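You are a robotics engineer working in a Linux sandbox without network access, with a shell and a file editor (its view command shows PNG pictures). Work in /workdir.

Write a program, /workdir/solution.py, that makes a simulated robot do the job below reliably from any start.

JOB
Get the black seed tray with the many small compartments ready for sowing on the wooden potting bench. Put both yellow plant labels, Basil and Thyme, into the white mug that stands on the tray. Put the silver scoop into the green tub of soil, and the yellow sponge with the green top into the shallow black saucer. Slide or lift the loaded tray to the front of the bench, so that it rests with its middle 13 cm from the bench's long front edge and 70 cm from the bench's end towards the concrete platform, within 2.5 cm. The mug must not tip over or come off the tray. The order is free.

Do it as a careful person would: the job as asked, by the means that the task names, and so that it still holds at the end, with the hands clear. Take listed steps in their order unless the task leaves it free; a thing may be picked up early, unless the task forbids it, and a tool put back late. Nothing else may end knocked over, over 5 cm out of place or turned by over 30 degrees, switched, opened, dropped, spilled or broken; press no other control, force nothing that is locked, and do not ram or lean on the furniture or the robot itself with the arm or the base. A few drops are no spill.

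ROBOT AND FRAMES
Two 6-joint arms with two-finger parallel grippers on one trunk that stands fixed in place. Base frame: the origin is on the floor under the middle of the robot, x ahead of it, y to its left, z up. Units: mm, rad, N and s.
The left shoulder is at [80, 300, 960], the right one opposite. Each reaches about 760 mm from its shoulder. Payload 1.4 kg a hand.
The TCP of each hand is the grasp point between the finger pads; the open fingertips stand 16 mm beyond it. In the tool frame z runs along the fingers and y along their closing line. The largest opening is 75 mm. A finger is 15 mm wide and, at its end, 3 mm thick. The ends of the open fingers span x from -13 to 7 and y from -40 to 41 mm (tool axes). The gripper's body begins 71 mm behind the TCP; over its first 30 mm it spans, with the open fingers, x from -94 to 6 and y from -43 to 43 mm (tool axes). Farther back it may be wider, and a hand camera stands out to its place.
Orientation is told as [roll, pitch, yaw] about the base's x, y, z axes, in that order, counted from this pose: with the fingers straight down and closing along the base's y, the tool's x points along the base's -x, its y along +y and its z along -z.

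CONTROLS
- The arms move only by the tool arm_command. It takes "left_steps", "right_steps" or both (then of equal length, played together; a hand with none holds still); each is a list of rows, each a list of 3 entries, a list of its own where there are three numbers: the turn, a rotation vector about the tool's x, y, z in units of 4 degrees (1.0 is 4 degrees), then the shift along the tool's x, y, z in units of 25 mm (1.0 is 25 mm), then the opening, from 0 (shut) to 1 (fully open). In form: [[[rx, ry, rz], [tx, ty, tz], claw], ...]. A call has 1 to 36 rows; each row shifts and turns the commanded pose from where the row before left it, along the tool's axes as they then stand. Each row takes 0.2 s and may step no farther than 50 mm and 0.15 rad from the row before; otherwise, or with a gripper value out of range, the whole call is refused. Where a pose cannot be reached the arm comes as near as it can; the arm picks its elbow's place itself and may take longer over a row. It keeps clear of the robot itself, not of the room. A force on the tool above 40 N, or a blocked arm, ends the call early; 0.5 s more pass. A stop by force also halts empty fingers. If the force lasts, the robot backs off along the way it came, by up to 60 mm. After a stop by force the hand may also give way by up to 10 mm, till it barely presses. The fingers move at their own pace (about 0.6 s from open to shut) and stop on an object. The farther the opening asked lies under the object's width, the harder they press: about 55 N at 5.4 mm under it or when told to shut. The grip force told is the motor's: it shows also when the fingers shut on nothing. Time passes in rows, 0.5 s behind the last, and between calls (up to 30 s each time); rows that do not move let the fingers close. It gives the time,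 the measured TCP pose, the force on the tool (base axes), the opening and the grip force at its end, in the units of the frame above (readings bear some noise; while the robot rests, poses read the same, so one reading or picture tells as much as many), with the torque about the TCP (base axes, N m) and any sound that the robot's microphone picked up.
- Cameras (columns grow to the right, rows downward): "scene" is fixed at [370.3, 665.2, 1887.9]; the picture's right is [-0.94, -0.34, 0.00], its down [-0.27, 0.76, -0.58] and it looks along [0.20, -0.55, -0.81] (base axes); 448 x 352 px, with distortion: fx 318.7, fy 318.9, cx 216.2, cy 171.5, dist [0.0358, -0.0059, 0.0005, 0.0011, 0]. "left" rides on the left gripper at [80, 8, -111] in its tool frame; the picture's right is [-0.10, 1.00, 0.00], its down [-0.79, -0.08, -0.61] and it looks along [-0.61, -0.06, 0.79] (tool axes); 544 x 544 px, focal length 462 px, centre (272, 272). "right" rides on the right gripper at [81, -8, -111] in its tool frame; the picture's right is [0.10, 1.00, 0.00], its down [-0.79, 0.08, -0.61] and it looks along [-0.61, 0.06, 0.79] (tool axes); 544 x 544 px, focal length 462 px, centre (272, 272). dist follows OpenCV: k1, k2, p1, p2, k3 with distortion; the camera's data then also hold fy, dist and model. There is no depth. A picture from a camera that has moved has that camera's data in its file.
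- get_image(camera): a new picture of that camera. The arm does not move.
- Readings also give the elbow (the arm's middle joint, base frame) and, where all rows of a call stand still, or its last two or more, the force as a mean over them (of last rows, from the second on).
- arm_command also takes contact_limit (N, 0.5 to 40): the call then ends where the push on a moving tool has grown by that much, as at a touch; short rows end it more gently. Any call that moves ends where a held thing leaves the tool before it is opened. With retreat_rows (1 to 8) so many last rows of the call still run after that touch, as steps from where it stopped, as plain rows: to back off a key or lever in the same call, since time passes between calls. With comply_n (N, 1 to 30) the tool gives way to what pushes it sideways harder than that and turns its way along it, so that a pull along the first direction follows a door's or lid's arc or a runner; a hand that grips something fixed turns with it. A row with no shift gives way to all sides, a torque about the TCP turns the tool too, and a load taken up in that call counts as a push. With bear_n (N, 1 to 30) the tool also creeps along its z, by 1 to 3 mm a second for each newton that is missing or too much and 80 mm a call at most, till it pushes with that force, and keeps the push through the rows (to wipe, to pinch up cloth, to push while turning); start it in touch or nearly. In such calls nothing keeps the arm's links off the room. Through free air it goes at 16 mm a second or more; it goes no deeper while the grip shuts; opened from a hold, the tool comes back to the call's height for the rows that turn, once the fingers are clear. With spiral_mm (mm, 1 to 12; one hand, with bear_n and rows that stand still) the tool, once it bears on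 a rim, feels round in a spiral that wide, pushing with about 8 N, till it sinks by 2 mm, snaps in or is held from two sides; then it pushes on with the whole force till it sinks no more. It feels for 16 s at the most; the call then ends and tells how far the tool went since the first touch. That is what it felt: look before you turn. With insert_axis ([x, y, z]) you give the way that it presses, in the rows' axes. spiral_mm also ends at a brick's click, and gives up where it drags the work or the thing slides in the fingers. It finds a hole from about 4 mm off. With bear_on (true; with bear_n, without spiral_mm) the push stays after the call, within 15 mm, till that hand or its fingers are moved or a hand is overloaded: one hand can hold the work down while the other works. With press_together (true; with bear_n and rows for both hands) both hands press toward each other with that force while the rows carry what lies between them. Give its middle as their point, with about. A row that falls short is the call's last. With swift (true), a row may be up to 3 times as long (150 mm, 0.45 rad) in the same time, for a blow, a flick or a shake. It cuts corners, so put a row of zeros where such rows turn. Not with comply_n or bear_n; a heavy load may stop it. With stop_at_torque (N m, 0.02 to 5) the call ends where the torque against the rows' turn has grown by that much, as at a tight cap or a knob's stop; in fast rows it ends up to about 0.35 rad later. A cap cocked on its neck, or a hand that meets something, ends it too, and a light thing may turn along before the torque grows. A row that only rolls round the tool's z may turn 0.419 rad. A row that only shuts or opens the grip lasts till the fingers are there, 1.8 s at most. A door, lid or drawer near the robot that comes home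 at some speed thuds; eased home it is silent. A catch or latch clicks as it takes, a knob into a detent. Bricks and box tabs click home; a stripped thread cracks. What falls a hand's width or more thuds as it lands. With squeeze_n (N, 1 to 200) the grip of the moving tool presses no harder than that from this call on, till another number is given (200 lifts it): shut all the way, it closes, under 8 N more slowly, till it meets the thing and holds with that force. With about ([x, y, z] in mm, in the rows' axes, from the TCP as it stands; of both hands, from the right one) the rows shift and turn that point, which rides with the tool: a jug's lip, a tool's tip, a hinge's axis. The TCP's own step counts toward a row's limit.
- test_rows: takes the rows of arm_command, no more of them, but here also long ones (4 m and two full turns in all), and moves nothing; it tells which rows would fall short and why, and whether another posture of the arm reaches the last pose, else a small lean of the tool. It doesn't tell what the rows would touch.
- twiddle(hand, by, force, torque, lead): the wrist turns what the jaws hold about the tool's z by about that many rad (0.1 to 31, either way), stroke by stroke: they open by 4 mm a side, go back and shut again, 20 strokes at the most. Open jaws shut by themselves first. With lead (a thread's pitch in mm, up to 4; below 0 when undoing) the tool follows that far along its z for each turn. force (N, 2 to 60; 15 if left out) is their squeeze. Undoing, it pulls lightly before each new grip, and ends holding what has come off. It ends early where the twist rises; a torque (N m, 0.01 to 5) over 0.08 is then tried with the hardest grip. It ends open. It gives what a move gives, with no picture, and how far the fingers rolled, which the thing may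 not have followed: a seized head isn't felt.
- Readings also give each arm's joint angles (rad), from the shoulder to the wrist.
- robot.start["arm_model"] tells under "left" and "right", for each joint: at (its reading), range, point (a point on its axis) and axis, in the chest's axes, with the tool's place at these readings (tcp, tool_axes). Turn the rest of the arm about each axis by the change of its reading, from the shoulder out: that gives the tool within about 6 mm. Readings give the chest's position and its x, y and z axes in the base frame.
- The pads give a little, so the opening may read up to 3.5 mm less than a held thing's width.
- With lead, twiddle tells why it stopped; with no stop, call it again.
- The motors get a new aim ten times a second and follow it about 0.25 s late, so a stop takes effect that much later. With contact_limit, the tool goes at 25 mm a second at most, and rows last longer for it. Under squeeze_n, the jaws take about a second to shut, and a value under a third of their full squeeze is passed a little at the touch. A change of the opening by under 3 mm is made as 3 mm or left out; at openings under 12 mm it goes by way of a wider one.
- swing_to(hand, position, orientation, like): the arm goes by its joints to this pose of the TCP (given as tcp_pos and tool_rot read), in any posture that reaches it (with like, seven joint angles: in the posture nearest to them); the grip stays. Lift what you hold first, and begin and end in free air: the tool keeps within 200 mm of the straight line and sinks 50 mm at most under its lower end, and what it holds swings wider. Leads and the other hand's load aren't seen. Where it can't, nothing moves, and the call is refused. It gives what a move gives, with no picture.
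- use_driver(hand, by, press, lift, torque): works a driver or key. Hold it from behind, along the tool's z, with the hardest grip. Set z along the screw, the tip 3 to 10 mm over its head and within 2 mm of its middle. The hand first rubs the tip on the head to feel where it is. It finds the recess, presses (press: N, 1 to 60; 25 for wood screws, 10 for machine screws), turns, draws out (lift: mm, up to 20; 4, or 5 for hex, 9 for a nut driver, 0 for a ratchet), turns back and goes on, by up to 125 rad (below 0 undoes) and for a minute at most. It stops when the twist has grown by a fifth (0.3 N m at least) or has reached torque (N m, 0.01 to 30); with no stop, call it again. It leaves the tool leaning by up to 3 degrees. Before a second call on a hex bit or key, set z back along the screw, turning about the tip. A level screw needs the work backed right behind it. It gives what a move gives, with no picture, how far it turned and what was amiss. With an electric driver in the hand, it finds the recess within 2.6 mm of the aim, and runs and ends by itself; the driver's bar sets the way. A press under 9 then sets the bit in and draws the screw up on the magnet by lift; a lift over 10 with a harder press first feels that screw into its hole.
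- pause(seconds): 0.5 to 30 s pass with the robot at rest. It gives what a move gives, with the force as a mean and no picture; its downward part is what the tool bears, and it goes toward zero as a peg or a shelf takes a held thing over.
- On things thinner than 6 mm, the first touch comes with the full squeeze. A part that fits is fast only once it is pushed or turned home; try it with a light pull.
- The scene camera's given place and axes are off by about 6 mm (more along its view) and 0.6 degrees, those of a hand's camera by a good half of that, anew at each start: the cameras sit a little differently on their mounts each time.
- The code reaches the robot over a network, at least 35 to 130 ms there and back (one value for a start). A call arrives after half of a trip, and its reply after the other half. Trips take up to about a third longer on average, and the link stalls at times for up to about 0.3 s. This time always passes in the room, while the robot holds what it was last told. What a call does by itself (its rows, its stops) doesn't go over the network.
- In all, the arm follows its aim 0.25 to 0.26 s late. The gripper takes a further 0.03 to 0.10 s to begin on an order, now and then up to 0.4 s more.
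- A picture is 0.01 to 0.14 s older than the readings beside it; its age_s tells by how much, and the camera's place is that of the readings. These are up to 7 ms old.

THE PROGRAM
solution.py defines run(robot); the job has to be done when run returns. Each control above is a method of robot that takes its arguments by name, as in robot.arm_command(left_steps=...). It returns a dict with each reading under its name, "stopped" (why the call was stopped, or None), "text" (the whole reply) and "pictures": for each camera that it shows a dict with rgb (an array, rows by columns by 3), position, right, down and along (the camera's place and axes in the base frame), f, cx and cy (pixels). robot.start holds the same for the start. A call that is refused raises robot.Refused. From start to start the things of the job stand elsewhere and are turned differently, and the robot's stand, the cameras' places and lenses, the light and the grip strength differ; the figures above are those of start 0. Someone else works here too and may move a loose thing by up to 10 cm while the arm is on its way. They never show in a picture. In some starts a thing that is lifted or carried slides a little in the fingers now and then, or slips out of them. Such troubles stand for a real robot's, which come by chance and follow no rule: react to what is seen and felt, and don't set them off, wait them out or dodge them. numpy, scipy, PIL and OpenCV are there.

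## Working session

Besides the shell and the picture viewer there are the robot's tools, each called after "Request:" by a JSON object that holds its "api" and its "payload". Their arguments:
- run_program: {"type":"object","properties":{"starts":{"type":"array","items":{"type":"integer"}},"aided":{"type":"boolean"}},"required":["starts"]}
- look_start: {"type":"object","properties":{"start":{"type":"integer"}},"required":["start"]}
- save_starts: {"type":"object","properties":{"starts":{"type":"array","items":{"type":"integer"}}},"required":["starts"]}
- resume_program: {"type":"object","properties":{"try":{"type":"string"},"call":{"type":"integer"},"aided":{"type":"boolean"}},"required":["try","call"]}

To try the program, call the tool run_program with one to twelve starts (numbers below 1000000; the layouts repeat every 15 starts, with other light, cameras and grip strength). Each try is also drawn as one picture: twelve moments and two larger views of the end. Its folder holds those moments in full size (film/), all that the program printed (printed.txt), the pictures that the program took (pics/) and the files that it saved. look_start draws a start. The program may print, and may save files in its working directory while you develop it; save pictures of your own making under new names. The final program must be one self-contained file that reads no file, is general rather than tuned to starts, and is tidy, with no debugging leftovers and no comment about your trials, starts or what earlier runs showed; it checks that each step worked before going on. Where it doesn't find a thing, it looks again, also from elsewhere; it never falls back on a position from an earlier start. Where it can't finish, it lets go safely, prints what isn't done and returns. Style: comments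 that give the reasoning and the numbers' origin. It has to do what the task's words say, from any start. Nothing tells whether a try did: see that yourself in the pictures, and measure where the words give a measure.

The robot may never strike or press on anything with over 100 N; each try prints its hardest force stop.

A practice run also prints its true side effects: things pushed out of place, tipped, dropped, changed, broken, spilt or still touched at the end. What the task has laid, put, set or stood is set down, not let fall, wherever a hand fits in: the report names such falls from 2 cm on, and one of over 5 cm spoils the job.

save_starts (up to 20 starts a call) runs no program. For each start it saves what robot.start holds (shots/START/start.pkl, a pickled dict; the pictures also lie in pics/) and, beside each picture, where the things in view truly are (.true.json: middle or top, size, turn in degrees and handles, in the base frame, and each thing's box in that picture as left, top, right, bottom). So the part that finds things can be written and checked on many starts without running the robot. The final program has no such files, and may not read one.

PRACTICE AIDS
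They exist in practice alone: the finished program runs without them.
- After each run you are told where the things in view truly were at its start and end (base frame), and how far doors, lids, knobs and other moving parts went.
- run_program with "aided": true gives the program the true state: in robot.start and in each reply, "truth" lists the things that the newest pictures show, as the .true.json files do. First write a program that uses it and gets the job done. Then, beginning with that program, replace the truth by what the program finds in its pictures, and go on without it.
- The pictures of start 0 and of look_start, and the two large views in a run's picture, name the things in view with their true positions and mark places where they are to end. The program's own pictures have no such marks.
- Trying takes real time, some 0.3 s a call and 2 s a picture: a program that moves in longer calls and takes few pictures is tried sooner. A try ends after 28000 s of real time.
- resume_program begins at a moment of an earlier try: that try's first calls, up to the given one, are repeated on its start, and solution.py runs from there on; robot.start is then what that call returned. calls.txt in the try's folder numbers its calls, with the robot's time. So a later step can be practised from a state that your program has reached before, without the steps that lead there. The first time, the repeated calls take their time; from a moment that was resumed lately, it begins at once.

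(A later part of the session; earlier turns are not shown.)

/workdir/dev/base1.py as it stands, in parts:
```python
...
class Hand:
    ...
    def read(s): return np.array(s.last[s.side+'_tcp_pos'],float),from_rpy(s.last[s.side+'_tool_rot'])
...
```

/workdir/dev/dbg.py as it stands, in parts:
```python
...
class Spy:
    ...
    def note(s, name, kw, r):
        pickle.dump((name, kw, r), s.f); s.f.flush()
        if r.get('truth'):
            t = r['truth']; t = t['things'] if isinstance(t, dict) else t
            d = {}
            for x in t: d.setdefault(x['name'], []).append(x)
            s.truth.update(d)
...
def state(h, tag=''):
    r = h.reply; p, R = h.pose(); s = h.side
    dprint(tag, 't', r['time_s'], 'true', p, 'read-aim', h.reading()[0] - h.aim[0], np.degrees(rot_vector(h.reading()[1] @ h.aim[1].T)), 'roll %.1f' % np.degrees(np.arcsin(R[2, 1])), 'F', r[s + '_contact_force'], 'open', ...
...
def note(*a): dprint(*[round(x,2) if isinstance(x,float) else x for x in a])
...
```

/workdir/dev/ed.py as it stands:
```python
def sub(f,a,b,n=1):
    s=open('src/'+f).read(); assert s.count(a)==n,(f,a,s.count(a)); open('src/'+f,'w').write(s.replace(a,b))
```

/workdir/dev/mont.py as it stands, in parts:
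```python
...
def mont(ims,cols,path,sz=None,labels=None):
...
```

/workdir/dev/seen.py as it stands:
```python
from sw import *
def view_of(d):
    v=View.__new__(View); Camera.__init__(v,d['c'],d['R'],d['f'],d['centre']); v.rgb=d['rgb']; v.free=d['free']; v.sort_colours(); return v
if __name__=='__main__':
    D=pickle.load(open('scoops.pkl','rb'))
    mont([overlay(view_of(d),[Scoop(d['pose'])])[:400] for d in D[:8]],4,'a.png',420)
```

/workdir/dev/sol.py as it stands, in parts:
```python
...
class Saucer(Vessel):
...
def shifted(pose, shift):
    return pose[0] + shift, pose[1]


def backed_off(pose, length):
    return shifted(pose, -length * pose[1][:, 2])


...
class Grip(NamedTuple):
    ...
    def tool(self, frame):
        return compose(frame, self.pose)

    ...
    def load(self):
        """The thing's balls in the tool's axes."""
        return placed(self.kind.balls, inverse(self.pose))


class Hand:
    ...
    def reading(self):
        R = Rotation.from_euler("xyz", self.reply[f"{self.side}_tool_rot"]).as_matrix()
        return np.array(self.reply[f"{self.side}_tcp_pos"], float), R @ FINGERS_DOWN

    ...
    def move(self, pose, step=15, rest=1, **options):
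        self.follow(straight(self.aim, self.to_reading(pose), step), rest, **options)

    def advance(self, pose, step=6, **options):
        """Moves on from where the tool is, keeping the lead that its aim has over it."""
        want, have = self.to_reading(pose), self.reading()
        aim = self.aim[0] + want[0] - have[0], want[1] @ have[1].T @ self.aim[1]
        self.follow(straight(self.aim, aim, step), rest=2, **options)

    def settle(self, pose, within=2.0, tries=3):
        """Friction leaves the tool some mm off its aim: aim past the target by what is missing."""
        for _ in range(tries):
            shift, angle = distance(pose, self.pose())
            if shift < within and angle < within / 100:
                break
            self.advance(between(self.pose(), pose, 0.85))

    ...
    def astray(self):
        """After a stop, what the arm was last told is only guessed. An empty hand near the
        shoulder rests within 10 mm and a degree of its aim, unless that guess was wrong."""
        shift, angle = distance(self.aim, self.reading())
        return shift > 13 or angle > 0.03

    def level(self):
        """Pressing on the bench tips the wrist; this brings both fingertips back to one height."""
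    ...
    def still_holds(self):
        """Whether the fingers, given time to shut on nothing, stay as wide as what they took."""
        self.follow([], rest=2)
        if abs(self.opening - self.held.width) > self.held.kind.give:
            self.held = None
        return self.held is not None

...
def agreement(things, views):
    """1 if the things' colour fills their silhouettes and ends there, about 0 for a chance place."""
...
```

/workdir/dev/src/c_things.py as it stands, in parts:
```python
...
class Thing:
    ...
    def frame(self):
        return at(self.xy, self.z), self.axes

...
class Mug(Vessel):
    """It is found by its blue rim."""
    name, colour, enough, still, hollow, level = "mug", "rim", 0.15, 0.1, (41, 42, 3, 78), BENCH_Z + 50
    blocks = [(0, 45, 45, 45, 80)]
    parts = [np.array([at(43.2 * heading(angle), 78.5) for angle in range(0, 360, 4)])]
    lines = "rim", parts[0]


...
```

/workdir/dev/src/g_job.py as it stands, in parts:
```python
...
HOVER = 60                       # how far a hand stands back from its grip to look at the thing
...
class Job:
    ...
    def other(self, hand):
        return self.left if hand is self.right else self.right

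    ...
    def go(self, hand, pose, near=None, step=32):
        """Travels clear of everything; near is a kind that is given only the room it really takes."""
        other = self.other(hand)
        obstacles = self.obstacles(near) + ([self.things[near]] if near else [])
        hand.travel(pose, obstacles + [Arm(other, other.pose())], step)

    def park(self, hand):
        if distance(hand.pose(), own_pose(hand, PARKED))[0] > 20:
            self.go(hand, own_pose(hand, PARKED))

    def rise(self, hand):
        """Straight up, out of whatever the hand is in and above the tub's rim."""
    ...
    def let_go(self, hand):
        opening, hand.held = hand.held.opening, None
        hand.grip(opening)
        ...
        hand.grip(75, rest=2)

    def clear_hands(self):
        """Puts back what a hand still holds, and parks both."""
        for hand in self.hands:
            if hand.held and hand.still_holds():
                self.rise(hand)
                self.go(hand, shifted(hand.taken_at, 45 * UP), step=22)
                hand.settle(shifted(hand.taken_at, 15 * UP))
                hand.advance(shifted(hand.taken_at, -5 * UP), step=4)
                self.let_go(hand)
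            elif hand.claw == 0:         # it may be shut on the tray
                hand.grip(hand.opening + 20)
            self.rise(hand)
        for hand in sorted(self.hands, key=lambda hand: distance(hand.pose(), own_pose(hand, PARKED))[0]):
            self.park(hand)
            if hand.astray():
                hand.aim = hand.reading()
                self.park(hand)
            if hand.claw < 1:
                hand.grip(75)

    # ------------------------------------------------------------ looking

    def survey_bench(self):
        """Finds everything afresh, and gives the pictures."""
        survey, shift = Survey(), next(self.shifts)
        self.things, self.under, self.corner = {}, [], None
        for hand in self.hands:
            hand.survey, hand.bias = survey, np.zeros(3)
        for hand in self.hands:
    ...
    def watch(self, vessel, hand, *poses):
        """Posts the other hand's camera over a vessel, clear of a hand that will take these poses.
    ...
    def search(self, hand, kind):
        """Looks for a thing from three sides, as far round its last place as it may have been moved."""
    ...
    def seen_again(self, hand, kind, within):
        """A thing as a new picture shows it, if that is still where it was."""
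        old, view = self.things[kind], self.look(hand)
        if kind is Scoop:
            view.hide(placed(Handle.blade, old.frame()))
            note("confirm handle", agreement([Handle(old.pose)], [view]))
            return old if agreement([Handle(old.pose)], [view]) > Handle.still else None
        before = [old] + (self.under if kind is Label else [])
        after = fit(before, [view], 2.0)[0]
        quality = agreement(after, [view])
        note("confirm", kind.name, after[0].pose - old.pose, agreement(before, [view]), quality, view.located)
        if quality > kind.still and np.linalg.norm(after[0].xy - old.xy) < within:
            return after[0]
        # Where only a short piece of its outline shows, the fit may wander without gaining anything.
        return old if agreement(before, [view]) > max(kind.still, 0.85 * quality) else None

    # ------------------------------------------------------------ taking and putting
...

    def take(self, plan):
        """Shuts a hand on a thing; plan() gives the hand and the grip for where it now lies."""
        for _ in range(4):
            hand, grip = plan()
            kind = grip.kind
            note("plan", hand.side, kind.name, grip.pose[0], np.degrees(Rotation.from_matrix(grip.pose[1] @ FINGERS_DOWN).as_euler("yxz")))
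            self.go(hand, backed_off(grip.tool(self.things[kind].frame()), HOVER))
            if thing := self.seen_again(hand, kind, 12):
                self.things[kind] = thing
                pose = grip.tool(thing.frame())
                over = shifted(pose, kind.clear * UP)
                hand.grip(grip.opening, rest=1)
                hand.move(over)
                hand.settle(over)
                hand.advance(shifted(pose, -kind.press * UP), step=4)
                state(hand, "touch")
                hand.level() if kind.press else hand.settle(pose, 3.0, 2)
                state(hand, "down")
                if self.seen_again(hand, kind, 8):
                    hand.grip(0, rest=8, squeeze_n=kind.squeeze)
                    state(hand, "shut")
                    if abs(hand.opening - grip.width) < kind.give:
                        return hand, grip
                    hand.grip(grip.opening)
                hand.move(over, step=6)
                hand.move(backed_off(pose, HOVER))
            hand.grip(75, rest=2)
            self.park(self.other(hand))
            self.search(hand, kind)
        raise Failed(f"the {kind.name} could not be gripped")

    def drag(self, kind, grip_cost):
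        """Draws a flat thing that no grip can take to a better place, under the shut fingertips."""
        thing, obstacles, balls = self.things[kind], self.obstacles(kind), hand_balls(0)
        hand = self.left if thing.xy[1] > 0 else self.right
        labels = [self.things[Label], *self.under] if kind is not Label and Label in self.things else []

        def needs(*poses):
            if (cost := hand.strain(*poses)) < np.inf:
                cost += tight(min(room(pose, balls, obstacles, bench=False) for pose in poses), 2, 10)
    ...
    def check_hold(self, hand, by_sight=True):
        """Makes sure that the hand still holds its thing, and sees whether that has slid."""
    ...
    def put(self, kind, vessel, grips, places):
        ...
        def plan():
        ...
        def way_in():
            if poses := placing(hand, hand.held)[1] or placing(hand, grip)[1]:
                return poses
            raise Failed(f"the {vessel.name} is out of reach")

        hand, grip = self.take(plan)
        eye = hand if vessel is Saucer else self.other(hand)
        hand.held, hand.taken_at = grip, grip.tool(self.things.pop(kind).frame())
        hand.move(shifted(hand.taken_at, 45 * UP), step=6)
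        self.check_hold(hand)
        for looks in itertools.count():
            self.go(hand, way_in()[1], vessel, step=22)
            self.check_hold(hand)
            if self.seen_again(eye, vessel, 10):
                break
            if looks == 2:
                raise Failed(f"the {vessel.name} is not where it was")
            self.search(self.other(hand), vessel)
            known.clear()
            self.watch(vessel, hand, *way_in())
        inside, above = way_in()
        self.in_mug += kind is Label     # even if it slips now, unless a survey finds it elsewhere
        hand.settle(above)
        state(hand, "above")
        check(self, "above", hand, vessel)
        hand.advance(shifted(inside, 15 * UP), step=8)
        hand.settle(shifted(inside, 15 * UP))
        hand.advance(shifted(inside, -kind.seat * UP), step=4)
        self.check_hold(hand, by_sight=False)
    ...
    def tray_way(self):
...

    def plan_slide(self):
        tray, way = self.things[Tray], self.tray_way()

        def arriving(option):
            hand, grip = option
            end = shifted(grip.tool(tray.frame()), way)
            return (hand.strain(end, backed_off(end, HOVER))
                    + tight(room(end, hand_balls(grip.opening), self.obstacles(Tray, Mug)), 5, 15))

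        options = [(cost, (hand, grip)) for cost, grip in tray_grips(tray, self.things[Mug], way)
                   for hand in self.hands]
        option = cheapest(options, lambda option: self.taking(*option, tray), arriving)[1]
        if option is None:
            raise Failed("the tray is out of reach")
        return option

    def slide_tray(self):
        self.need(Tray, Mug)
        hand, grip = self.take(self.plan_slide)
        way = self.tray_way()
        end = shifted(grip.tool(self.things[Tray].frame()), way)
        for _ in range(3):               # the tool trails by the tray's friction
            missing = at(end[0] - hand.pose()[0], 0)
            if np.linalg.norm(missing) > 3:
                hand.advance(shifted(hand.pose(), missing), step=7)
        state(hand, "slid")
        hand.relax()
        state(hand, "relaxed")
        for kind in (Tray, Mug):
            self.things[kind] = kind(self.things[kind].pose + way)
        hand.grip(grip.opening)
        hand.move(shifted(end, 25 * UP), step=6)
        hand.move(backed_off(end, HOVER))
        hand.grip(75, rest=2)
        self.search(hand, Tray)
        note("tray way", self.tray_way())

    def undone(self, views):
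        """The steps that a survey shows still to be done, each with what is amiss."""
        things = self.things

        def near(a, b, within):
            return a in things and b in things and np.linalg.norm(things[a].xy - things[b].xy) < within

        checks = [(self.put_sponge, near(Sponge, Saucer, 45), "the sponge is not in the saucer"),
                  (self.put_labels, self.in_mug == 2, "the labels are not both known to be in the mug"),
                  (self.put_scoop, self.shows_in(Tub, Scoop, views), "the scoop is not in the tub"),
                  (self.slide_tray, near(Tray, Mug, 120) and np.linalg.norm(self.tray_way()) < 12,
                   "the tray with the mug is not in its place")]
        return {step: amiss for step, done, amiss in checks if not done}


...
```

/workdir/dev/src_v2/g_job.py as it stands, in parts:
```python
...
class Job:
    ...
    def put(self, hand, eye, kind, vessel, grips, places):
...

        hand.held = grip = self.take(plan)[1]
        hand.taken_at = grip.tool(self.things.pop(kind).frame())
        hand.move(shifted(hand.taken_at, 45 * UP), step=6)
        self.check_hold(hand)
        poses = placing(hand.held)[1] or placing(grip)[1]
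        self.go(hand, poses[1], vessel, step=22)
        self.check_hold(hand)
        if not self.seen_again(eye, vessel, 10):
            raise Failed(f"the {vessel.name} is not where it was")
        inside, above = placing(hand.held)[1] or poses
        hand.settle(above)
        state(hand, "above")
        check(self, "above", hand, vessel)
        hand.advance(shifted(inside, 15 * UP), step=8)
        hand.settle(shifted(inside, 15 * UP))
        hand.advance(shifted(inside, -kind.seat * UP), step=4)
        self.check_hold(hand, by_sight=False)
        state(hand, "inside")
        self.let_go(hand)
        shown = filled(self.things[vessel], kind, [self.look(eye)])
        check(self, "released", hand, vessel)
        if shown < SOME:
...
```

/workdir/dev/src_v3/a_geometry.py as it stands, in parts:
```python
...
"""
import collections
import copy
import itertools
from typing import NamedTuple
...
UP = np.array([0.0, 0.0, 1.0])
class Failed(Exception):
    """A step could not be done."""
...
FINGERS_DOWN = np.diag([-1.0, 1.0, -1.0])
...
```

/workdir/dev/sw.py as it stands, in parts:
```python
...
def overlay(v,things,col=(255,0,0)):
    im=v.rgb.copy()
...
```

```bash
cd /workdir/dev; for s in 57 58 59 60 61 62; do echo == $s; grep -E "MISLED|confirm (sau|mug|tub|tray)|^(saucer|mug|tub|tray) |Looking|survey at" ../runs/021_start$s/debug.txt | cut -c1-70 | sed -n '/MISLED/,$p' | head -24 | tr '\n' ';' | sed 's/  */ /g'; echo; done; echo; grep -h "confirm saucer" ../runs/01[4-9]*/debug.txt | sed 's/confirm saucer//; s/  */ /g; s/True//' | tr '\n' ';'; echo; grep -h "confirm tub" ../runs/01[4-9]*/debug.txt | sed 's/confirm tub//; s/  */ /g; s/True//' | tr '\n' ';'
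```

```text
== 57
MISLED saucer [ 27.4 -15.3 0. ];confirm saucer [-39.2 15. 0. ] 0.75 0.97 True;saucer [ 625.4 -346.3 0. ] 0.92;confirm saucer [-13.1 -1. 0. ] 0.69 0.96 True;saucer [ 624.9 -346.3 0. ] 0.89;confirm saucer [-11.8 -1.2 0. ] 0.78 0.96 True;Looking again, as the saucer is not where it was.;tray [639.5 83.2 6.7] 0.71;mug [623.1 38.2 0. ] 0.36;tub [647.3 462. 0. ] 0.8;saucer [ 624. -347. 0.] 0.95;survey at 353.7 in_mug 0 [([510.0, -170.0, 883.0], 0.0, 2, [880.0, 887;MISLED tray [ 63.8 -14.1 0. ];confirm mug [ 14. -16.1 0. ] 0.0 0.04 True;tray [639.8 83.3 6.5] 0.72;mug [622.9 38.3 0. ] 0.33;confirm mug [ 0.2 -0.2 0. ] 0.21 0.22 True;confirm mug [ 0.6 -0.4 0. ] 0.34 0.35 True;MISLED tub [11.7 29.2 0. ];confirm tub [-10.9 -28.2 0. ] 0.41 0.9 True;tub [647.4 462. 0. ] 0.9;confirm tub [0. 0.5 0. ] 0.85 0.84 True;confirm saucer [-21. -3. 0.] 0.83 0.96 False;MISLED tray [39. 3.8 0. ];
== 58
MISLED saucer [45.3 -9.8 0. ];confirm saucer [-49. 9.8 0. ] 0.59 0.92 True;saucer [ 623.5 -304.9 0. ] 0.95;confirm saucer [-3.6 1. 0. ] 0.66 0.96 True;MISLED tray [ -0.6 -30.5 0. ];confirm mug [ 1.2 29.8 0. ] -0.0 0.18 True;tray [575.8 130.4 5.2] 0.77;mug [558.5 85.6 0. ] 0.3;confirm mug [ 0.3 -0.8 0. ] 0.17 0.18 True;confirm mug [ 0.2 -0.1 0. ] 0.22 0.22 True;MISLED tub [-15.6 46.8 0. ];confirm tub [ 16. -45. 0.] 0.34 0.82 True;tub [665.8 451.3 0. ] 0.88;confirm tub [0.2 2.8 0. ] 0.87 0.86 True;MISLED tray [58.8 68.6 0. ];confirm tray [-26.8 61.1 7.5] 0.08 -0.03 False;tray [ 576.1 128.1 -174.4] 0.71;mug [557.8 84.6 0. ] 0.51;confirm tray [-1.6 2.6 -0.8] 0.66 0.79 True;confirm tray [-0.2 -3.8 -0.4] 0.8 0.44 True;Looking again, as the left arm was stopped: out of reach.;tray [ 576.3 49. -174.9] 0.76;mug [558.3 4.7 0. ] 0.44;tub [665.4 451.4 0. ] 0.73;
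== 59
MISLED saucer [ 27.7 -16.6 0. ];confirm saucer [-38. 16.5 0. ] 0.87 0.94 True;MISLED tray [ 89.3 -16.3 0. ];confirm mug [-10.4 -10.5 0. ] -0.01 0.02 True;tray [ 574. 38.2 -173.4] 0.79;mug [556.2 -5.9 0. ] 0.29;confirm mug [ 0.1 -0.8 0. ] 0.23 0.24 True;confirm mug [ 0.1 -0.1 0. ] 0.33 0.33 True;MISLED tub [20.9 39.8 0. ];confirm tub [-21. -39.9 0. ] 0.13 0.83 True;tub [650.8 357.8 0. ] 0.83;confirm tub [-0.4 0.1 0. ] 0.69 0.69 True;MISLED tray [84.5 12.6 0. ];confirm tray [-35.1 -6.3 1.1] 0.15 0.7 True;tray [573.4 40.4 6.1] 0.68;mug [556.8 -6.3 0. ] 0.59;confirm tray [-0.3 -2.8 0. ] 0.7 0.69 True;confirm tray [1.1 0.4 0.4] 0.2 0.15 True;Looking again, as the left arm was stopped: out of reach.;Looking again, as the left arm was stopped: out of reach.;Looking again, as the left arm was stopped: out of reach.;Looking again, as the left arm was stopped: out of reach.;Looking again, as the left arm was stopped: out of reach.;Looking again, as the left arm was stopped: out of reach.;
== 60
MISLED saucer [-23. -25.7 0. ];confirm saucer [30.9 23. 0. ] 0.03 0.51 False;saucer [ 652.5 -398.4 0. ] 0.9;confirm saucer [-4.5 0.4 0. ] 0.81 0.96 True;MISLED tray [49.9 59.4 0. ];confirm mug [-39.2 37.1 0. ] 0.0 0.03 True;tray [600.1 73.3 5.8] 0.81;mug [587.7 39.7 0. ] 0.21;confirm mug [ 0.3 -0.4 0. ] 0.17 0.17 True;confirm mug [-0.1 0.2 0. ] 0.32 0.32 True;MISLED tub [25.3 14.2 0. ];confirm tub [-23.5 -11.5 0. ] 0.39 0.73 True;tub [680.1 431.7 0. ] 0.86;confirm tub [-0.5 0.8 0. ] 0.67 0.66 True;MISLED tray [ 80.6 -23.7 0. ];confirm tray [-82.3 20.9 0.4] 0.22 0.73 True;tray [599.9 72. 5.8] 0.68;mug [587.5 40. 0. ] 0.59;confirm tray [ 1.3 -2. 1.4] 0.88 0.54 True;confirm tray [ 4.1 0. -4. ] 0.23 0.76 True;Looking again, as the left arm was stopped: out of reach.;Looking again, as the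 left arm was stopped: out of reach.;Looking again, as the left arm was stopped: out of reach.;Looking again, as the left arm was stopped: out of reach.;
== 61
MISLED saucer [-29.4 -11.1 0. ];confirm saucer [24.5 10.8 0. ] 0.14 0.87 False;saucer [ 714.6 -420.1 0. ] 0.91;Looking again, as the saucer is out of reach.;Looking again, as the right arm was stopped: out of reach.;Looking again, as the right arm was stopped: out of reach.;Looking again, as the right arm was stopped: out of reach.;Looking again, as the right arm was stopped: out of reach.;Looking again, as the right arm was stopped: stopped in row 2 (right h;Looking again, as the right arm was stopped: out of reach.;Looking again, as the right arm was stopped: out of reach.;Looking again, as the right arm was stopped: out of reach.;Looking again, as the right arm was stopped: out of reach.;Looking again, as the right arm was stopped: out of reach.;Looking again, as the right arm was stopped: out of reach.;
== 62
MISLED saucer [ 3.8 -37.8 0. ];confirm saucer [-9.1 38.5 0. ] 0.34 0.93 True;saucer [ 632.9 -347.2 0. ] 0.9;confirm saucer [-18. -0.5 0. ] 0.93 0.94 False;MISLED tray [-61.6 26.7 0. ];confirm mug [-12.6 12.8 0. ] -0.01 0.03 True;tray [647.5 82.3 6.4] 0.76;mug [630.2 38.1 0. ] 0.11;Looking again, as the mug is not where it was.;tray [ 647.3 83.8 -173.5] 0.8;mug [630.9 38.6 0. ] 0.28;tub [677.3 422.6 0. ] 0.8;saucer [ 631.3 -346.4 0. ] 0.63;survey at 393.4 in_mug 0 [([509.0, -169.0, 883.0], -1.0, 2, [880.0, 88;MISLED tub [ 26. -27.9 0. ];confirm tub [-26.6 29.1 0. ] 0.22 0.82 True;tub [678.1 422.4 0. ] 0.89;confirm tub [-0.5 1. 0. ] 0.81 0.81 True;confirm mug [-0.2 0.5 0. ] 0.1 0.1 True;confirm mug [-0.2 -0.2 0. ] 0.1 0.1 True;MISLED tray [-61.2 48.2 0. ];confirm tray [ 60.9 -49.6 -0.2] 0.17 0.78 True;tray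 [ 648.3 83.8 -173.6] 0.81;mug [630.7 38.4 0. ] 0.36;

 [-2.5 -2. 0. ] 0.82 0.89 False; [-4.5 2.1 0. ] 0.9 0.9 False; [-6.5 -0.5 0. ] 0.88 0.89 ; [-1.5 0.2 0. ] 0.64 0.77 ; [-11. 1. 0.] 0.93 0.94 False; [ 2.8 -1.6 0. ] 0.83 0.7 False; [-2.5 -1. 0. ] 0.87 0.94 ; [-10.6 -1.5 0. ] 0.94 0.95 ; [-2.8 2. 0. ] 0.88 0.94 False; [-2.1 0.5 0. ] 0.93 0.93 ; [-3.5 -2. 0. ] 0.8 0.96 ; [-5.2 2. 0. ] 0.88 0.9 False; [-5.2 0. 0. ] 0.92 0.96 ; [-8.5 -2.5 0. ] 0.89 0.96 False; [-6. -0.9 0. ] 0.94 0.95 ; [-26. -2. 0.] 0.92 0.94 False; [-2. -2. 0.] 0.77 0.91 ; [-5.1 -6.2 0. ] 0.87 0.93 False; [-11.5 -4. 0. ] 0.92 0.95 False; [-2. -0.6 0. ] 0.93 0.96 ; [-7.5 0.1 0. ] 0.9 0.9 ; [-2.8 -1. 0. ] 0.95 0.96 ; [-2.4 -1.5 0. ] 0.96 0.97 ; [-1.1 0.5 0. ] 0.91 0.91 ; [-3.4 -0.2 0. ] 0.78 0.94 ; [-2.9 1.4 0. ] 0.9 0.9 False; [ 0. -2. 0.] 0.88 0.87 False; [-1.2 -2.5 0. ] 0.78 0.95 ;
 [0.5 0.5 0. ] 0.64 0.64 ; [0.1 3. 0. ] 0.7 0.67 ; [0.9 1.9 0. ] 0.85 0.84 ; [3.9 0. 0. ] 0.67 0.7 ; [-0.4 0.9 0. ] 0.84 0.84 ; [39.5 -3.8 0. ] 0.33 0.89 ; [-0.6 0.2 0. ] 0.88 0.89 ; [1. 1.1 0. ] 0.73 0.73 ; [0.5 0.5 0. ] 0.65 0.65 ; [1. 1.5 0. ] 0.86 0.86 ; [8.5 2.9 0. ] 0.7 0.68 ; [0.6 0.8 0. ] 0.83 0.83 ; [-1. -1. 0.] 0.87 0.87 ; [1.8 1.2 0. ] 0.89 0.89 ; [3. 1.1 0. ] 0.41 0.42 ; [0.5 2. 0. ] 0.81 0.81 ; [0.1 2. 0. ] 0.8 0.79 ; [2.8 0.4 0. ] 0.79 0.8 ; [0. 1.5 0. ] 0.71 0.69 ; [0.5 0.5 0. ] 0.77 0.78 ; [4.1 1. 0. ] 0.65 0.67 ; [19.1 -4. 0. ] 0.61 0.84 ; [-0.9 -0.9 0. ] 0.84 0.84 ; [1. 1.5 0. ] 0.81 0.82 ;
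```

```bash
cd /workdir/dev; cat > t29.py <<'E'
from seen import *
import sys
def seen(run):
    D=[]; f=open(f'../runs/{run}/seen.pkl','rb')
    while True:
        try: D.append(pickle.load(f))
        except Exception: return D
if __name__=='__main__':
  ims=[]
  for run,k in (('021_start57',1),('021_start59',0),('021_start62',1),('018_start48',0)):
    d=[d for d in seen(run) if d['kind']=='Saucer'][k]; v=view_of(d); s=Saucer(d['pose'])
    im=overlay(v,[s]); im[v.free==0]//=2; ims.append(im)
  d=[d for d in seen('021_start62') if d['kind']=='Mug']
  for x in d[1:3]: v=view_of(x); ims.append(v.rgb)
  L=load('../runs/021_start62/log.pkl')
  mont(ims,3,'a.png',440)
E
python3 t29.py
```

```text
(no output)
```

View /workdir/dev/a.png

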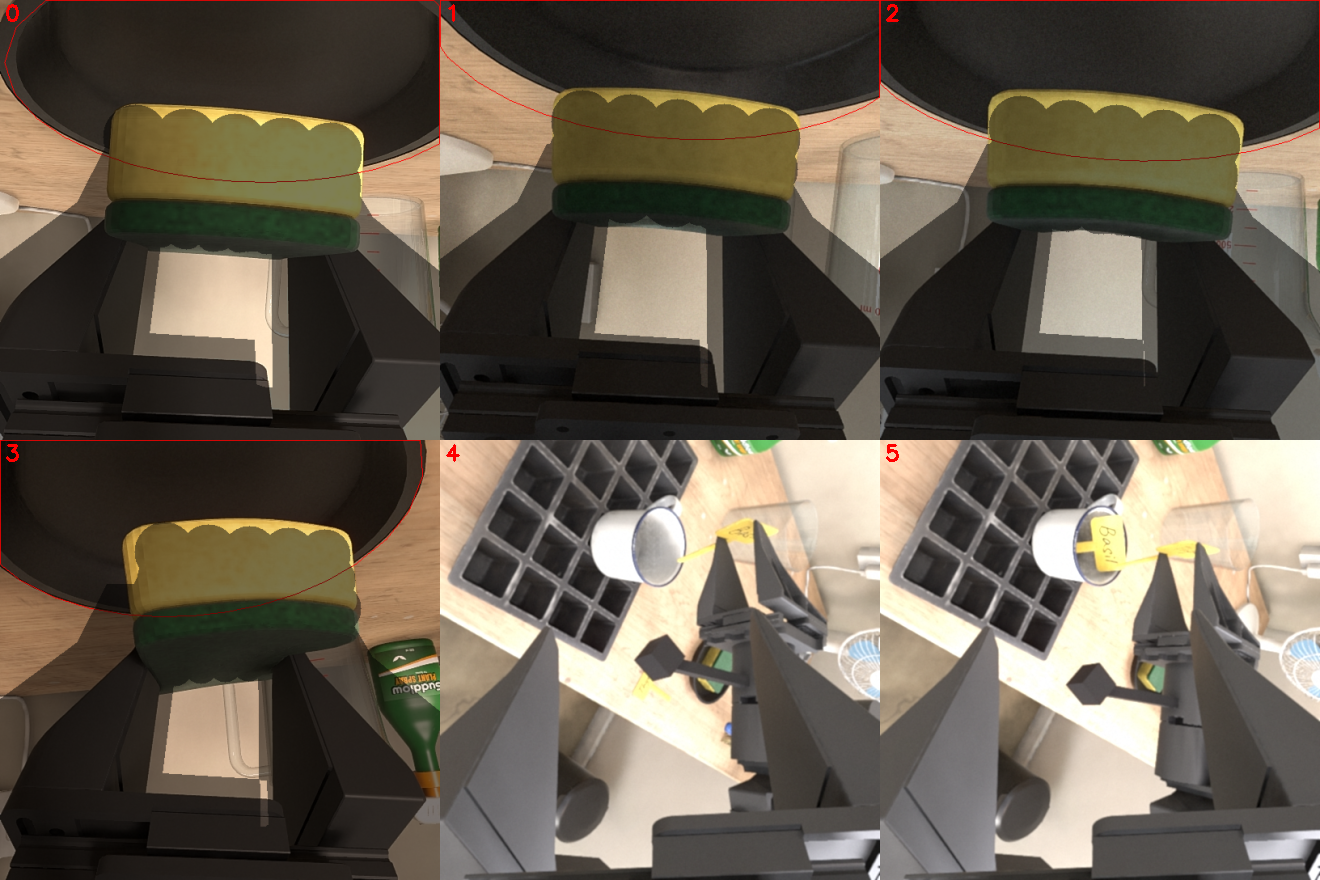

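```bash
cd /workdir/dev; python3 - <<'E'
from ed import sub
sub('a_geometry.py','import collections\n','import collections\nimport contextlib\n')
s=open('src/g_job.py').read()
a=s.index('    def clear_hands(self):'); b=s.index('    # ------------------------------------------------------------ looking')
s=s[:a]+'''    def clear(self, hand):
        """Puts back what a hand still holds, and parks it."""
        if hand.held and hand.still_holds():
            self.rise(hand)
            self.go(hand, shifted(hand.taken_at, 45 * UP), step=22)
            hand.settle(shifted(hand.taken_at, 15 * UP))
            hand.advance(shifted(hand.taken_at, -5 * UP), step=4)
            self.let_go(hand)
        elif hand.claw == 0:             # it may be shut on the tray
            hand.grip(hand.opening + 20)
        self.rise(hand)
        self.park(hand)
        if hand.astray():
            hand.aim = hand.reading()
            self.park(hand)
        if hand.claw < 1:
            hand.grip(75)

    def clear_hands(self):
        """The higher hand goes first; if it is boxed in, it goes again after the other."""
        first, second = sorted(self.hands, key=lambda hand: -hand.pose()[0][2])
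        with contextlib.suppress(Failed):
            self.clear(first)
        self.clear(second)
        self.clear(first)

'''+s[b:]
open('src/g_job.py','w').write(s)
sub('g_job.py','''        quality = agreement(after, [view])
        note("confirm", kind.name, after[0].pose - old.pose, agreement(before, [view]), quality, view.located)
        if quality > kind.still and np.linalg.norm(after[0].xy - old.xy) < within:
            return after[0]
        # Where only a short piece of its outline shows, the fit may wander without gaining anything.
        return old if agreement(before, [view]) > max(kind.still, 0.85 * quality) else None
''','''        quality, shift = agreement(after, [view]), np.linalg.norm(after[0].xy - old.xy)
        note("confirm", kind.name, after[0].pose - old.pose, agreement(before, [view]), quality, view.located)
        if quality > kind.still and shift < within:
            return after[0]
        # Where only a short piece of its outline shows, the fit may wander without gaining anything.
        if shift < 3 * within and agreement(before, [view]) > max(kind.still, 0.85 * quality):
            return old
        return None
''')
s=open('src/g_job.py').read()
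a=s.index('    def take(self, plan):'); b=s.index('    def drag(self')
s=s[:a]+'''    def take(self, plan):
        """Shuts a hand on a thing; plan() gives the hand and the grip for where it now lies."""
        sure = False     # once a search finds it unmoved, that counts for more than a close look
        for _ in range(4):
            hand, grip = plan()
            kind = grip.kind
            note("plan", hand.side, kind.name, grip.pose[0], np.degrees(Rotation.from_matrix(grip.pose[1] @ FINGERS_DOWN).as_euler("yxz")))
            self.go(hand, backed_off(grip.tool(self.things[kind].frame()), HOVER))
            seen = self.seen_again(hand, kind, 12)
            thing = self.things[kind] = seen or self.things[kind]
            if seen or sure:
                pose = grip.tool(thing.frame())
                over = shifted(pose, kind.clear * UP)
                hand.grip(grip.opening, rest=1)
                hand.move(over)
                hand.settle(over)
                hand.advance(shifted(pose, -kind.press * UP), step=4)
                state(hand, "touch")
                if kind.press:
                    hand.level()
                else:
                    hand.settle(pose, 3.0, 2)
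                state(hand, "down")
                if sure or self.seen_again(hand, kind, 8):
                    hand.grip(0, rest=8, squeeze_n=kind.squeeze)
                    state(hand, "shut")
                    if abs(hand.opening - grip.width) < kind.give:
                        return hand, grip
                    hand.grip(grip.opening)
                hand.move(over, step=6)
                hand.move(backed_off(pose, HOVER))
            hand.grip(75, rest=2)
            self.park(self.other(hand))
            self.search(hand, kind)
            sure = np.linalg.norm(self.things[kind].xy - thing.xy) < 6
        raise Failed(f"the {kind.name} could not be gripped")

'''+s[b:]
open('src/g_job.py','w').write(s)
sub('g_job.py','''        for looks in itertools.count():
            self.go(hand, way_in()[1], vessel, step=22)
            self.check_hold(hand)
            if self.seen_again(eye, vessel, 10):
                break
            if looks == 2:
                raise Failed(f"the {vessel.name} is not where it was")
            self.search(self.other(hand), vessel)
            known.clear()
            self.watch(vessel, hand, *way_in())
''','''        carry()
        if not self.seen_again(eye, vessel, 10):
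            self.search(self.other(hand), vessel)
            known.clear()
            self.watch(vessel, hand, *way_in())
            carry()
''')
sub('g_job.py','''            raise Failed(f"the {vessel.name} is out of reach")

''','''            raise Failed(f"the {vessel.name} is out of reach")

        def carry():
            self.go(hand, way_in()[1], vessel, step=22)
            self.check_hold(hand)

''')
sub('g_job.py','''            raise Failed("the tray is out of reach")
        return option
''','''            raise Failed("the tray is out of reach")
        self.park(self.other(option[0]))
        return option
''')
sub('g_job.py','''        note("tray way", self.tray_way())
''','''        note("tray way", self.tray_way())
        if not self.tray_in_place():
            raise Failed("the tray did not arrive")
''')
sub('g_job.py','''    def undone(self, views):
        """The steps that a survey shows still to be done, each with what is amiss."""
        things = self.things

        def near(a, b, within):
            return a in things and b in things and np.linalg.norm(things[a].xy - things[b].xy) < within

        checks = [(self.put_sponge, near(Sponge, Saucer, 45), "the sponge is not in the saucer"),
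''','''    def near(self, a, b, within):
        things = self.things
        return a in things and b in things and np.linalg.norm(things[a].xy - things[b].xy) < within

    def tray_in_place(self):
        """Half of the 25 mm that the job allows is kept for the errors of the survey."""
        return self.near(Tray, Mug, 120) and np.linalg.norm(self.tray_way()) < 12

    def undone(self, views):
        """The steps that a survey shows still to be done, each with what is amiss."""
        checks = [(self.put_sponge, self.near(Sponge, Saucer, 45), "the sponge is not in the saucer"),
''')
sub('g_job.py','''(self.slide_tray, near(Tray, Mug, 120) and np.linalg.norm(self.tray_way()) < 12,
                   "the tray with the mug is not in its place")]''','''(self.slide_tray, self.tray_in_place(), "the tray with the mug is not in its place")]''')
sub('g_job.py','''                step()
''','''                step()
                del undone[step]
''')
sub('c_things.py','"mug", "rim", 0.15, 0.1,','"mug", "rim", 0.08, 0.07,')
E
python3 build.py dbg.py moved.py; grep -h "tray way" ../runs/01[4-9]*/debug.txt ../runs/021*/debug.txt | sed 's/tray way//; s/  */ /g' | tr '\n' ';'; echo; grep -h "confirm tray" ../runs/01[4-9]*/debug.txt | awk '{print $(NF-2),$(NF-1)}' | tr '\n' ';'
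```

```text
 [-9. -3.9 0. ]; [-2.9 -0.6 0. ]; [-13.3 -1.9 0. ]; [ 16.1 -12.6 0. ]; [3.9 4.9 0. ]; [-11.6 4.1 0. ]; [-4.3 1.6 0. ]; [-14.4 0.2 0. ]; [-3.3 -4.5 0. ]; [-3.9 -4.9 0. ]; [-7.8 -4.5 0. ]; [42.1 3.1 0. ]; [ 1. -2.4 0. ]; [-2.3 -1.3 0. ]; [-11.6 -5.4 0. ]; [-8.6 4.2 0. ]; [-3.9 -3.9 0. ]; [-3.1 -3.4 0. ]; [-5.9 -6.4 0. ]; [-6.5 -1.9 0. ]; [-0.9 -0.4 0. ]; [-2.1 -1.9 0. ]; [-2.5 -3.4 0. ]; [-0.6 2.2 0. ]; [-2.8 -3.9 0. ]; [-2.6 -3.4 0. ]; [-6.4 -5.9 0. ]; [ 17. -14.4 0. ]; [2.4 3.1 0. ]; [-5.9 -6.1 0. ]; [51.7 5.9 0. ]; [2.9 6.1 0. ]; [-5.4 -4.6 0. ]; [-6.8 1.9 0. ];
0.84 0.85;0.87 0.91;0.45 0.44;0.66 0.61;0.71 0.67;0.21 0.71;0.57 0.6;0.28 0.67;0.75 0.77;0.83 0.29;0.81 0.79;0.82 0.79;0.75 0.77;0.78 0.74;0.92 0.62;0.26 0.32;0.79 0.82;0.5 0.27;0.8 0.78;0.71 0.15;0.75 0.75;0.72 0.71;0.43 0.43;0.42 0.44;0.85 0.84;0.84 0.53;0.68 0.68;0.67 0.18;0.47 0.45;0.69 0.72;0.79 0.71;0.23 0.74;0.67 0.72;0.38 0.3;0.89 0.86;0.35 0.3;0.75 0.74;0.68 0.67;0.58 0.59;0.55 0.56;0.79 0.7;0.2 0.51;0.87 0.86;0.89 0.4;0.47 0.47;0.61 0.27;0.68 0.49;0.37 0.76;0.58 0.58;0.84 0.79;0.89 0.62;0.26 0.81;0.84 0.84;0.85 0.16;0.52 0.51;0.65 0.63;0.56 0.57;0.25 0.25;0.56 0.26;-0.02 0.76;0.63 0.57;0.08 0.01;0.55 0.52;0.05 0.07;0.63 0.57;0.04 0.73;0.84 0.85;0.84 0.71;0.89 0.87;0.85 0.78;0.71 0.7;0.29 0.62;
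```

Request:
{"api": "run_program", "payload": {"starts": [59,60,61,63,64,66], "aided": true}}

```text
start 59: the program ran to its end; ended at 648 s after 285 calls; force stops 0; side effects: none; picture: runs/022_start59/film.png
truly, at the start (base frame, mm): plant label middle [510.0, -220.0, 882.0], turned -1.0 degrees; enamel mug middle [582.0, -12.0, 970.0], turned 0.0 degrees; plant label middle [531.0, -256.0, 881.0], turned 151.0 degrees; soil scoop middle [499.0, 340.0, 901.0], turned 90.0 degrees; green soil tub middle [663.0, 351.0, 926.0], turned 167.0 degrees; sponge middle [665.0, -195.0, 896.0]; black pot saucer middle [669.0, -416.0, 892.0], turned 176.0 degrees; seed tray middle [587.0, 33.0, 905.0], turned 6.0 degrees; potting bench top top [760.0, -180.0, 880.0], turned -90.0 degrees; left potting bench drawer middle [680.0, 143.0, 741.0], slid to 0.0 (shut 0.0, open 385.0); hand brush middle [540.0, -600.0, 919.0], turned -88.0 degrees; right potting bench drawer middle [680.0, -502.0, 741.0], slid to -0.0 (shut 0.0, open 385.0)
truly, at the end (base frame, mm): plant label middle [564.0, -170.0, 976.0], turned -92.0 degrees; enamel mug middle [582.0, -171.0, 970.0], turned 0.0 degrees; plant label middle [567.0, -179.0, 982.0], turned -50.0 degrees; soil scoop middle [653.0, 379.0, 951.0], turned 104.0 degrees; green soil tub middle [663.0, 351.0, 926.0], turned 167.0 degrees; sponge middle [675.0, -419.0, 900.0]; black pot saucer middle [669.0, -416.0, 892.0], turned 176.0 degrees; seed tray middle [587.0, -126.0, 905.0], turned 6.0 degrees; potting bench top top [760.0, -180.0, 880.0], turned -90.0 degrees; hand brush middle [540.0, -600.0, 919.0], turned -88.0 degrees
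truly, parts that move: left potting bench drawer slides from 0 (shut) to 385 (open) mm: 0 at the start, 0 to 0 on the way, 0 at the end; right potting bench drawer slides from 0 (shut) to 385 (open) mm: -0 at the start, -0 to -0 on the way, -0 at the end; small spray bottle trigger turns from 0 (shut) to 20 (open) degrees: -0 at the start, -0 to -0 on the way, -0 at the end; desk fan speed dial turns from 0 (shut) to 120 (open) degrees: 0 at the start, 0 to 0 on the way, 0 at the end; desk fan vanes turns from 0 (shut) to 180 (open) degrees: 0 at the start, 0 to 0 on the way, 0 at the end
The job is done.

start 60: the program ran to its end; ended at 727 s after 317 calls; force stops 0; side effects: none; picture: runs/022_start60/film.png
truly, at the start (base frame, mm): plant label middle [510.0, -170.0, 883.0], turned 0.0 degrees; enamel mug middle [601.0, 26.0, 970.0], turned 0.0 degrees; plant label middle [495.0, -239.0, 881.0], turned 7.0 degrees; soil scoop middle [495.0, 390.0, 901.0], turned 90.0 degrees; green soil tub middle [683.0, 428.0, 926.0], turned -93.0 degrees; sponge middle [623.0, -177.0, 896.0]; black pot saucer middle [658.0, -400.0, 892.0], turned -89.0 degrees; seed tray middle [606.0, 71.0, 905.0], turned 6.0 degrees; potting bench top top [760.0, -130.0, 880.0], turned -90.0 degrees; hand brush middle [540.0, -550.0, 919.0], turned -88.0 degrees; left potting bench drawer middle [680.0, 193.0, 741.0], slid to 0.0 (shut 0.0, open 385.0); right potting bench drawer middle [680.0, -452.0, 741.0], slid to -0.0 (shut 0.0, open 385.0)
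truly, at the end (base frame, mm): plant label middle [564.0, -121.0, 977.0], turned -101.0 degrees; enamel mug middle [584.0, -122.0, 970.0], turned 2.0 degrees; soil scoop middle [687.0, 461.0, 952.0], turned 83.0 degrees; green soil tub middle [683.0, 428.0, 926.0], turned -93.0 degrees; sponge middle [666.0, -399.0, 900.0]; black pot saucer middle [659.0, -400.0, 892.0], turned -88.0 degrees; seed tray middle [588.0, -78.0, 905.0], turned 8.0 degrees; potting bench top top [760.0, -130.0, 880.0], turned -90.0 degrees; hand brush middle [540.0, -550.0, 919.0], turned -88.0 degrees
truly, parts that move: left potting bench drawer slides from 0 (shut) to 385 (open) mm: 0 at the start, 0 to 0 on the way, 0 at the end; right potting bench drawer slides from 0 (shut) to 385 (open) mm: -0 at the start, -0 to -0 on the way, -0 at the end; desk fan speed dial turns from 0 (shut) to 120 (open) degrees: 0 at the start, 0 to 0 on the way, 0 at the end; desk fan vanes turns from 0 (shut) to 180 (open) degrees: 0 at the start, 0 to 0 on the way, 0 at the end; small spray bottle trigger turns from 0 (shut) to 20 (open) degrees: -0 at the start, -0 to -0 on the way, -0 at the end
The job is done.

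start 61: the program ran to its end; ended at 678 s after 293 calls; force stops 0; side effects: none; picture: runs/022_start61/film.png
truly, at the start (base frame, mm): plant label middle [560.0, -170.0, 881.0], turned 0.0 degrees; enamel mug middle [627.0, 48.0, 970.0], turned 0.0 degrees; plant label middle [546.0, -234.0, 882.0], turned -19.0 degrees; soil scoop middle [529.0, 387.0, 901.0], turned 89.0 degrees; green soil tub middle [700.0, 410.0, 926.0], turned 0.0 degrees; sponge middle [666.0, -98.0, 896.0]; black pot saucer middle [713.0, -425.0, 892.0], turned -82.0 degrees; seed tray middle [632.0, 93.0, 905.0], turned 6.0 degrees; potting bench top top [810.0, -130.0, 880.0], turned -90.0 degrees; hand brush middle [590.0, -550.0, 919.0], turned -88.0 degrees; left potting bench drawer middle [730.0, 193.0, 741.0], slid to 0.0 (shut 0.0, open 385.0); right potting bench drawer middle [730.0, -452.0, 741.0], slid to -0.0 (shut 0.0, open 385.0)
truly, at the end (base frame, mm): plant label middle [611.0, -124.0, 977.0], turned -90.0 degrees; enamel mug middle [630.0, -124.0, 970.0], turned 0.0 degrees; soil scoop middle [691.0, 444.0, 953.0], turned 108.0 degrees; green soil tub middle [700.0, 410.0, 926.0], turned 0.0 degrees; sponge middle [713.0, -423.0, 900.0]; black pot saucer middle [713.0, -425.0, 892.0], turned -82.0 degrees; seed tray middle [635.0, -79.0, 905.0], turned 6.0 degrees; potting bench top top [810.0, -130.0, 880.0], turned -90.0 degrees; hand brush middle [590.0, -550.0, 919.0], turned -88.0 degrees
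truly, parts that move: left potting bench drawer slides from 0 (shut) to 385 (open) mm: 0 at the start, 0 to 0 on the way, 0 at the end; right potting bench drawer slides from 0 (shut) to 385 (open) mm: -0 at the start, -0 to -0 on the way, -0 at the end; small spray bottle trigger turns from 0 (shut) to 20 (open) degrees: -0 at the start, -0 to -0 on the way, -0 at the end; desk fan speed dial turns from 0 (shut) to 120 (open) degrees: 0 at the start, 0 to 0 on the way, 0 at the end; desk fan vanes turns from 0 (shut) to 180 (open) degrees: 0 at the start, 0 to 0 on the way, 0 at the end
The job is done.

start 63: the program ran to its end; ended at 717 s after 312 calls; force stops 0; side effects: none; picture: runs/022_start63/film.png
truly, at the start (base frame, mm): plant label middle [510.0, -170.0, 882.0], turned 0.0 degrees; enamel mug middle [581.0, 59.0, 970.0], turned 0.0 degrees; plant label middle [491.0, -259.0, 881.0], turned -7.0 degrees; soil scoop middle [481.0, 447.0, 901.0], turned 88.0 degrees; green soil tub middle [667.0, 399.0, 926.0], turned -88.0 degrees; sponge middle [602.0, -130.0, 896.0]; black pot saucer middle [630.0, -350.0, 892.0], turned 0.0 degrees; seed tray middle [586.0, 104.0, 905.0], turned 6.0 degrees; potting bench top top [760.0, -130.0, 880.0], turned -90.0 degrees; hand brush middle [540.0, -550.0, 919.0], turned -88.0 degrees; left potting bench drawer middle [680.0, 193.0, 741.0], slid to 0.0 (shut 0.0, open 385.0); right potting bench drawer middle [680.0, -452.0, 741.0], slid to -0.0 (shut 0.0, open 385.0)
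truly, at the end (base frame, mm): plant label middle [565.0, -119.0, 977.0], turned -97.0 degrees; enamel mug middle [582.0, -124.0, 970.0], turned 0.0 degrees; plant label middle [562.0, -126.0, 978.0], turned -86.0 degrees; soil scoop middle [667.0, 430.0, 952.0], turned 90.0 degrees; green soil tub middle [667.0, 399.0, 926.0], turned -88.0 degrees; sponge middle [635.0, -348.0, 900.0]; black pot saucer middle [633.0, -351.0, 892.0], turned 0.0 degrees; seed tray middle [587.0, -78.0, 905.0], turned 6.0 degrees; potting bench top top [760.0, -130.0, 880.0], turned -90.0 degrees; hand brush middle [540.0, -550.0, 919.0], turned -88.0 degrees
truly, parts that move: left potting bench drawer slides from 0 (shut) to 385 (open) mm: 0 at the start, 0 to 0 on the way, 0 at the end; right potting bench drawer slides from 0 (shut) to 385 (open) mm: -0 at the start, -0 to -0 on the way, -0 at the end; desk fan speed dial turns from 0 (shut) to 120 (open) degrees: 0 at the start, 0 to 0 on the way, 0 at the end; desk fan vanes turns from 0 (shut) to 180 (open) degrees: 0 at the start, 0 to 0 on the way, 0 at the end; small spray bottle trigger turns from 0 (shut) to 20 (open) degrees: -0 at the start, -0 to -0 on the way, -0 at the end
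The job is done.

start 64: the program ran to its end; ended at 980 s after 427 calls; force stops 0; side effects: none; picture: runs/022_start64/film.png
truly, at the start (base frame, mm): plant label middle [510.0, -170.0, 881.0], turned 1.0 degrees; enamel mug middle [597.0, 30.0, 970.0], turned 0.0 degrees; plant label middle [494.0, -221.0, 883.0], turned -76.0 degrees; soil scoop middle [487.0, 435.0, 901.0], turned 83.0 degrees; green soil tub middle [650.0, 410.0, 926.0], turned 0.0 degrees; sponge middle [646.0, -126.0, 896.0]; black pot saucer middle [630.0, -350.0, 892.0], turned 0.0 degrees; seed tray middle [602.0, 75.0, 905.0], turned 6.0 degrees; potting bench top top [760.0, -130.0, 880.0], turned -90.0 degrees; hand brush middle [540.0, -550.0, 919.0], turned -88.0 degrees; right potting bench drawer middle [680.0, -452.0, 741.0], slid to -0.0 (shut 0.0, open 385.0); left potting bench drawer middle [680.0, 193.0, 741.0], slid to 0.0 (shut 0.0, open 385.0)
truly, at the end (base frame, mm): enamel mug middle [584.0, -125.0, 970.0], turned 1.0 degrees; plant label middle [568.0, -129.0, 976.0], turned -58.0 degrees; soil scoop middle [649.0, 445.0, 952.0], turned 104.0 degrees; green soil tub middle [650.0, 410.0, 926.0], turned 0.0 degrees; sponge middle [636.0, -348.0, 900.0]; black pot saucer middle [631.0, -350.0, 892.0], turned 0.0 degrees; seed tray middle [589.0, -81.0, 905.0], turned 7.0 degrees; hand brush middle [540.0, -550.0, 919.0], turned -88.0 degrees
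truly, parts that move: right potting bench drawer slides from 0 (shut) to 385 (open) mm: -0 at the start, -0 to -0 on the way, -0 at the end; left potting bench drawer slides from 0 (shut) to 385 (open) mm: 0 at the start, 0 to 0 on the way, 0 at the end; desk fan vanes turns from 0 (shut) to 180 (open) degrees: 0 at the start, 0 to 0 on the way, 0 at the end; desk fan speed dial turns from 0 (shut) to 120 (open) degrees: 0 at the start, 0 to 0 on the way, 0 at the end; small spray bottle trigger turns from 0 (shut) to 20 (open) degrees: -0 at the start, -0 to -0 on the way, -0 at the end
Looking again, as the right arm was stopped: stopped in row 12 (right hand): the held thing left the tool; the commanded pose is now the measured one.
Looking again, as the left arm was stopped: stopped in row 4 (left hand): the held thing left the tool; the commanded pose is now the measured one.
The job is done.

start 66: the program ran to its end; ended at 666 s after 288 calls; force stops 0; side effects: none; picture: runs/022_start66/film.png
truly, at the start (base frame, mm): plant label middle [510.0, -270.0, 883.0], turned 0.0 degrees; enamel mug middle [580.0, -66.0, 970.0], turned 0.0 degrees; plant label middle [476.0, -294.0, 881.0], turned -2.0 degrees; soil scoop middle [495.0, 290.0, 901.0], turned 90.0 degrees; green soil tub middle [676.0, 412.0, 926.0], turned -1.0 degrees; sponge middle [693.0, -233.0, 896.0]; black pot saucer middle [630.0, -450.0, 892.0], turned 0.0 degrees; seed tray middle [585.0, -21.0, 905.0], turned 6.0 degrees; potting bench top top [760.0, -230.0, 880.0], turned -90.0 degrees; hand brush middle [540.0, -650.0, 919.0], turned -88.0 degrees; left potting bench drawer middle [680.0, 93.0, 741.0], slid to 0.0 (shut 0.0, open 385.0); right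 potting bench drawer middle [680.0, -552.0, 741.0], slid to -0.0 (shut 0.0, open 385.0)
truly, at the end (base frame, mm): plant label middle [563.0, -229.0, 977.0], turned -68.0 degrees; enamel mug middle [579.0, -225.0, 970.0], turned 0.0 degrees; plant label middle [559.0, -225.0, 977.0], turned -75.0 degrees; soil scoop middle [659.0, 449.0, 954.0], turned 122.0 degrees; green soil tub middle [676.0, 412.0, 926.0], turned -1.0 degrees; sponge middle [631.0, -449.0, 900.0]; black pot saucer middle [630.0, -450.0, 892.0], turned 0.0 degrees; seed tray middle [584.0, -178.0, 905.0], turned 6.0 degrees; potting bench top top [760.0, -230.0, 880.0], turned -90.0 degrees; hand brush middle [540.0, -650.0, 919.0], turned -88.0 degrees
truly, parts that move: left potting bench drawer slides from 0 (shut) to 385 (open) mm: 0 at the start, 0 to 0 on the way, 0 at the end; right potting bench drawer slides from 0 (shut) to 385 (open) mm: -0 at the start, -0 to -0 on the way, -0 at the end; small spray bottle trigger turns from 0 (shut) to 20 (open) degrees: -0 at the start, -0 to -0 on the way, -0 at the end; desk fan speed dial turns from 0 (shut) to 120 (open) degrees: 0 at the start, 0 to 0 on the way, 0 at the end
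The job is done.
```

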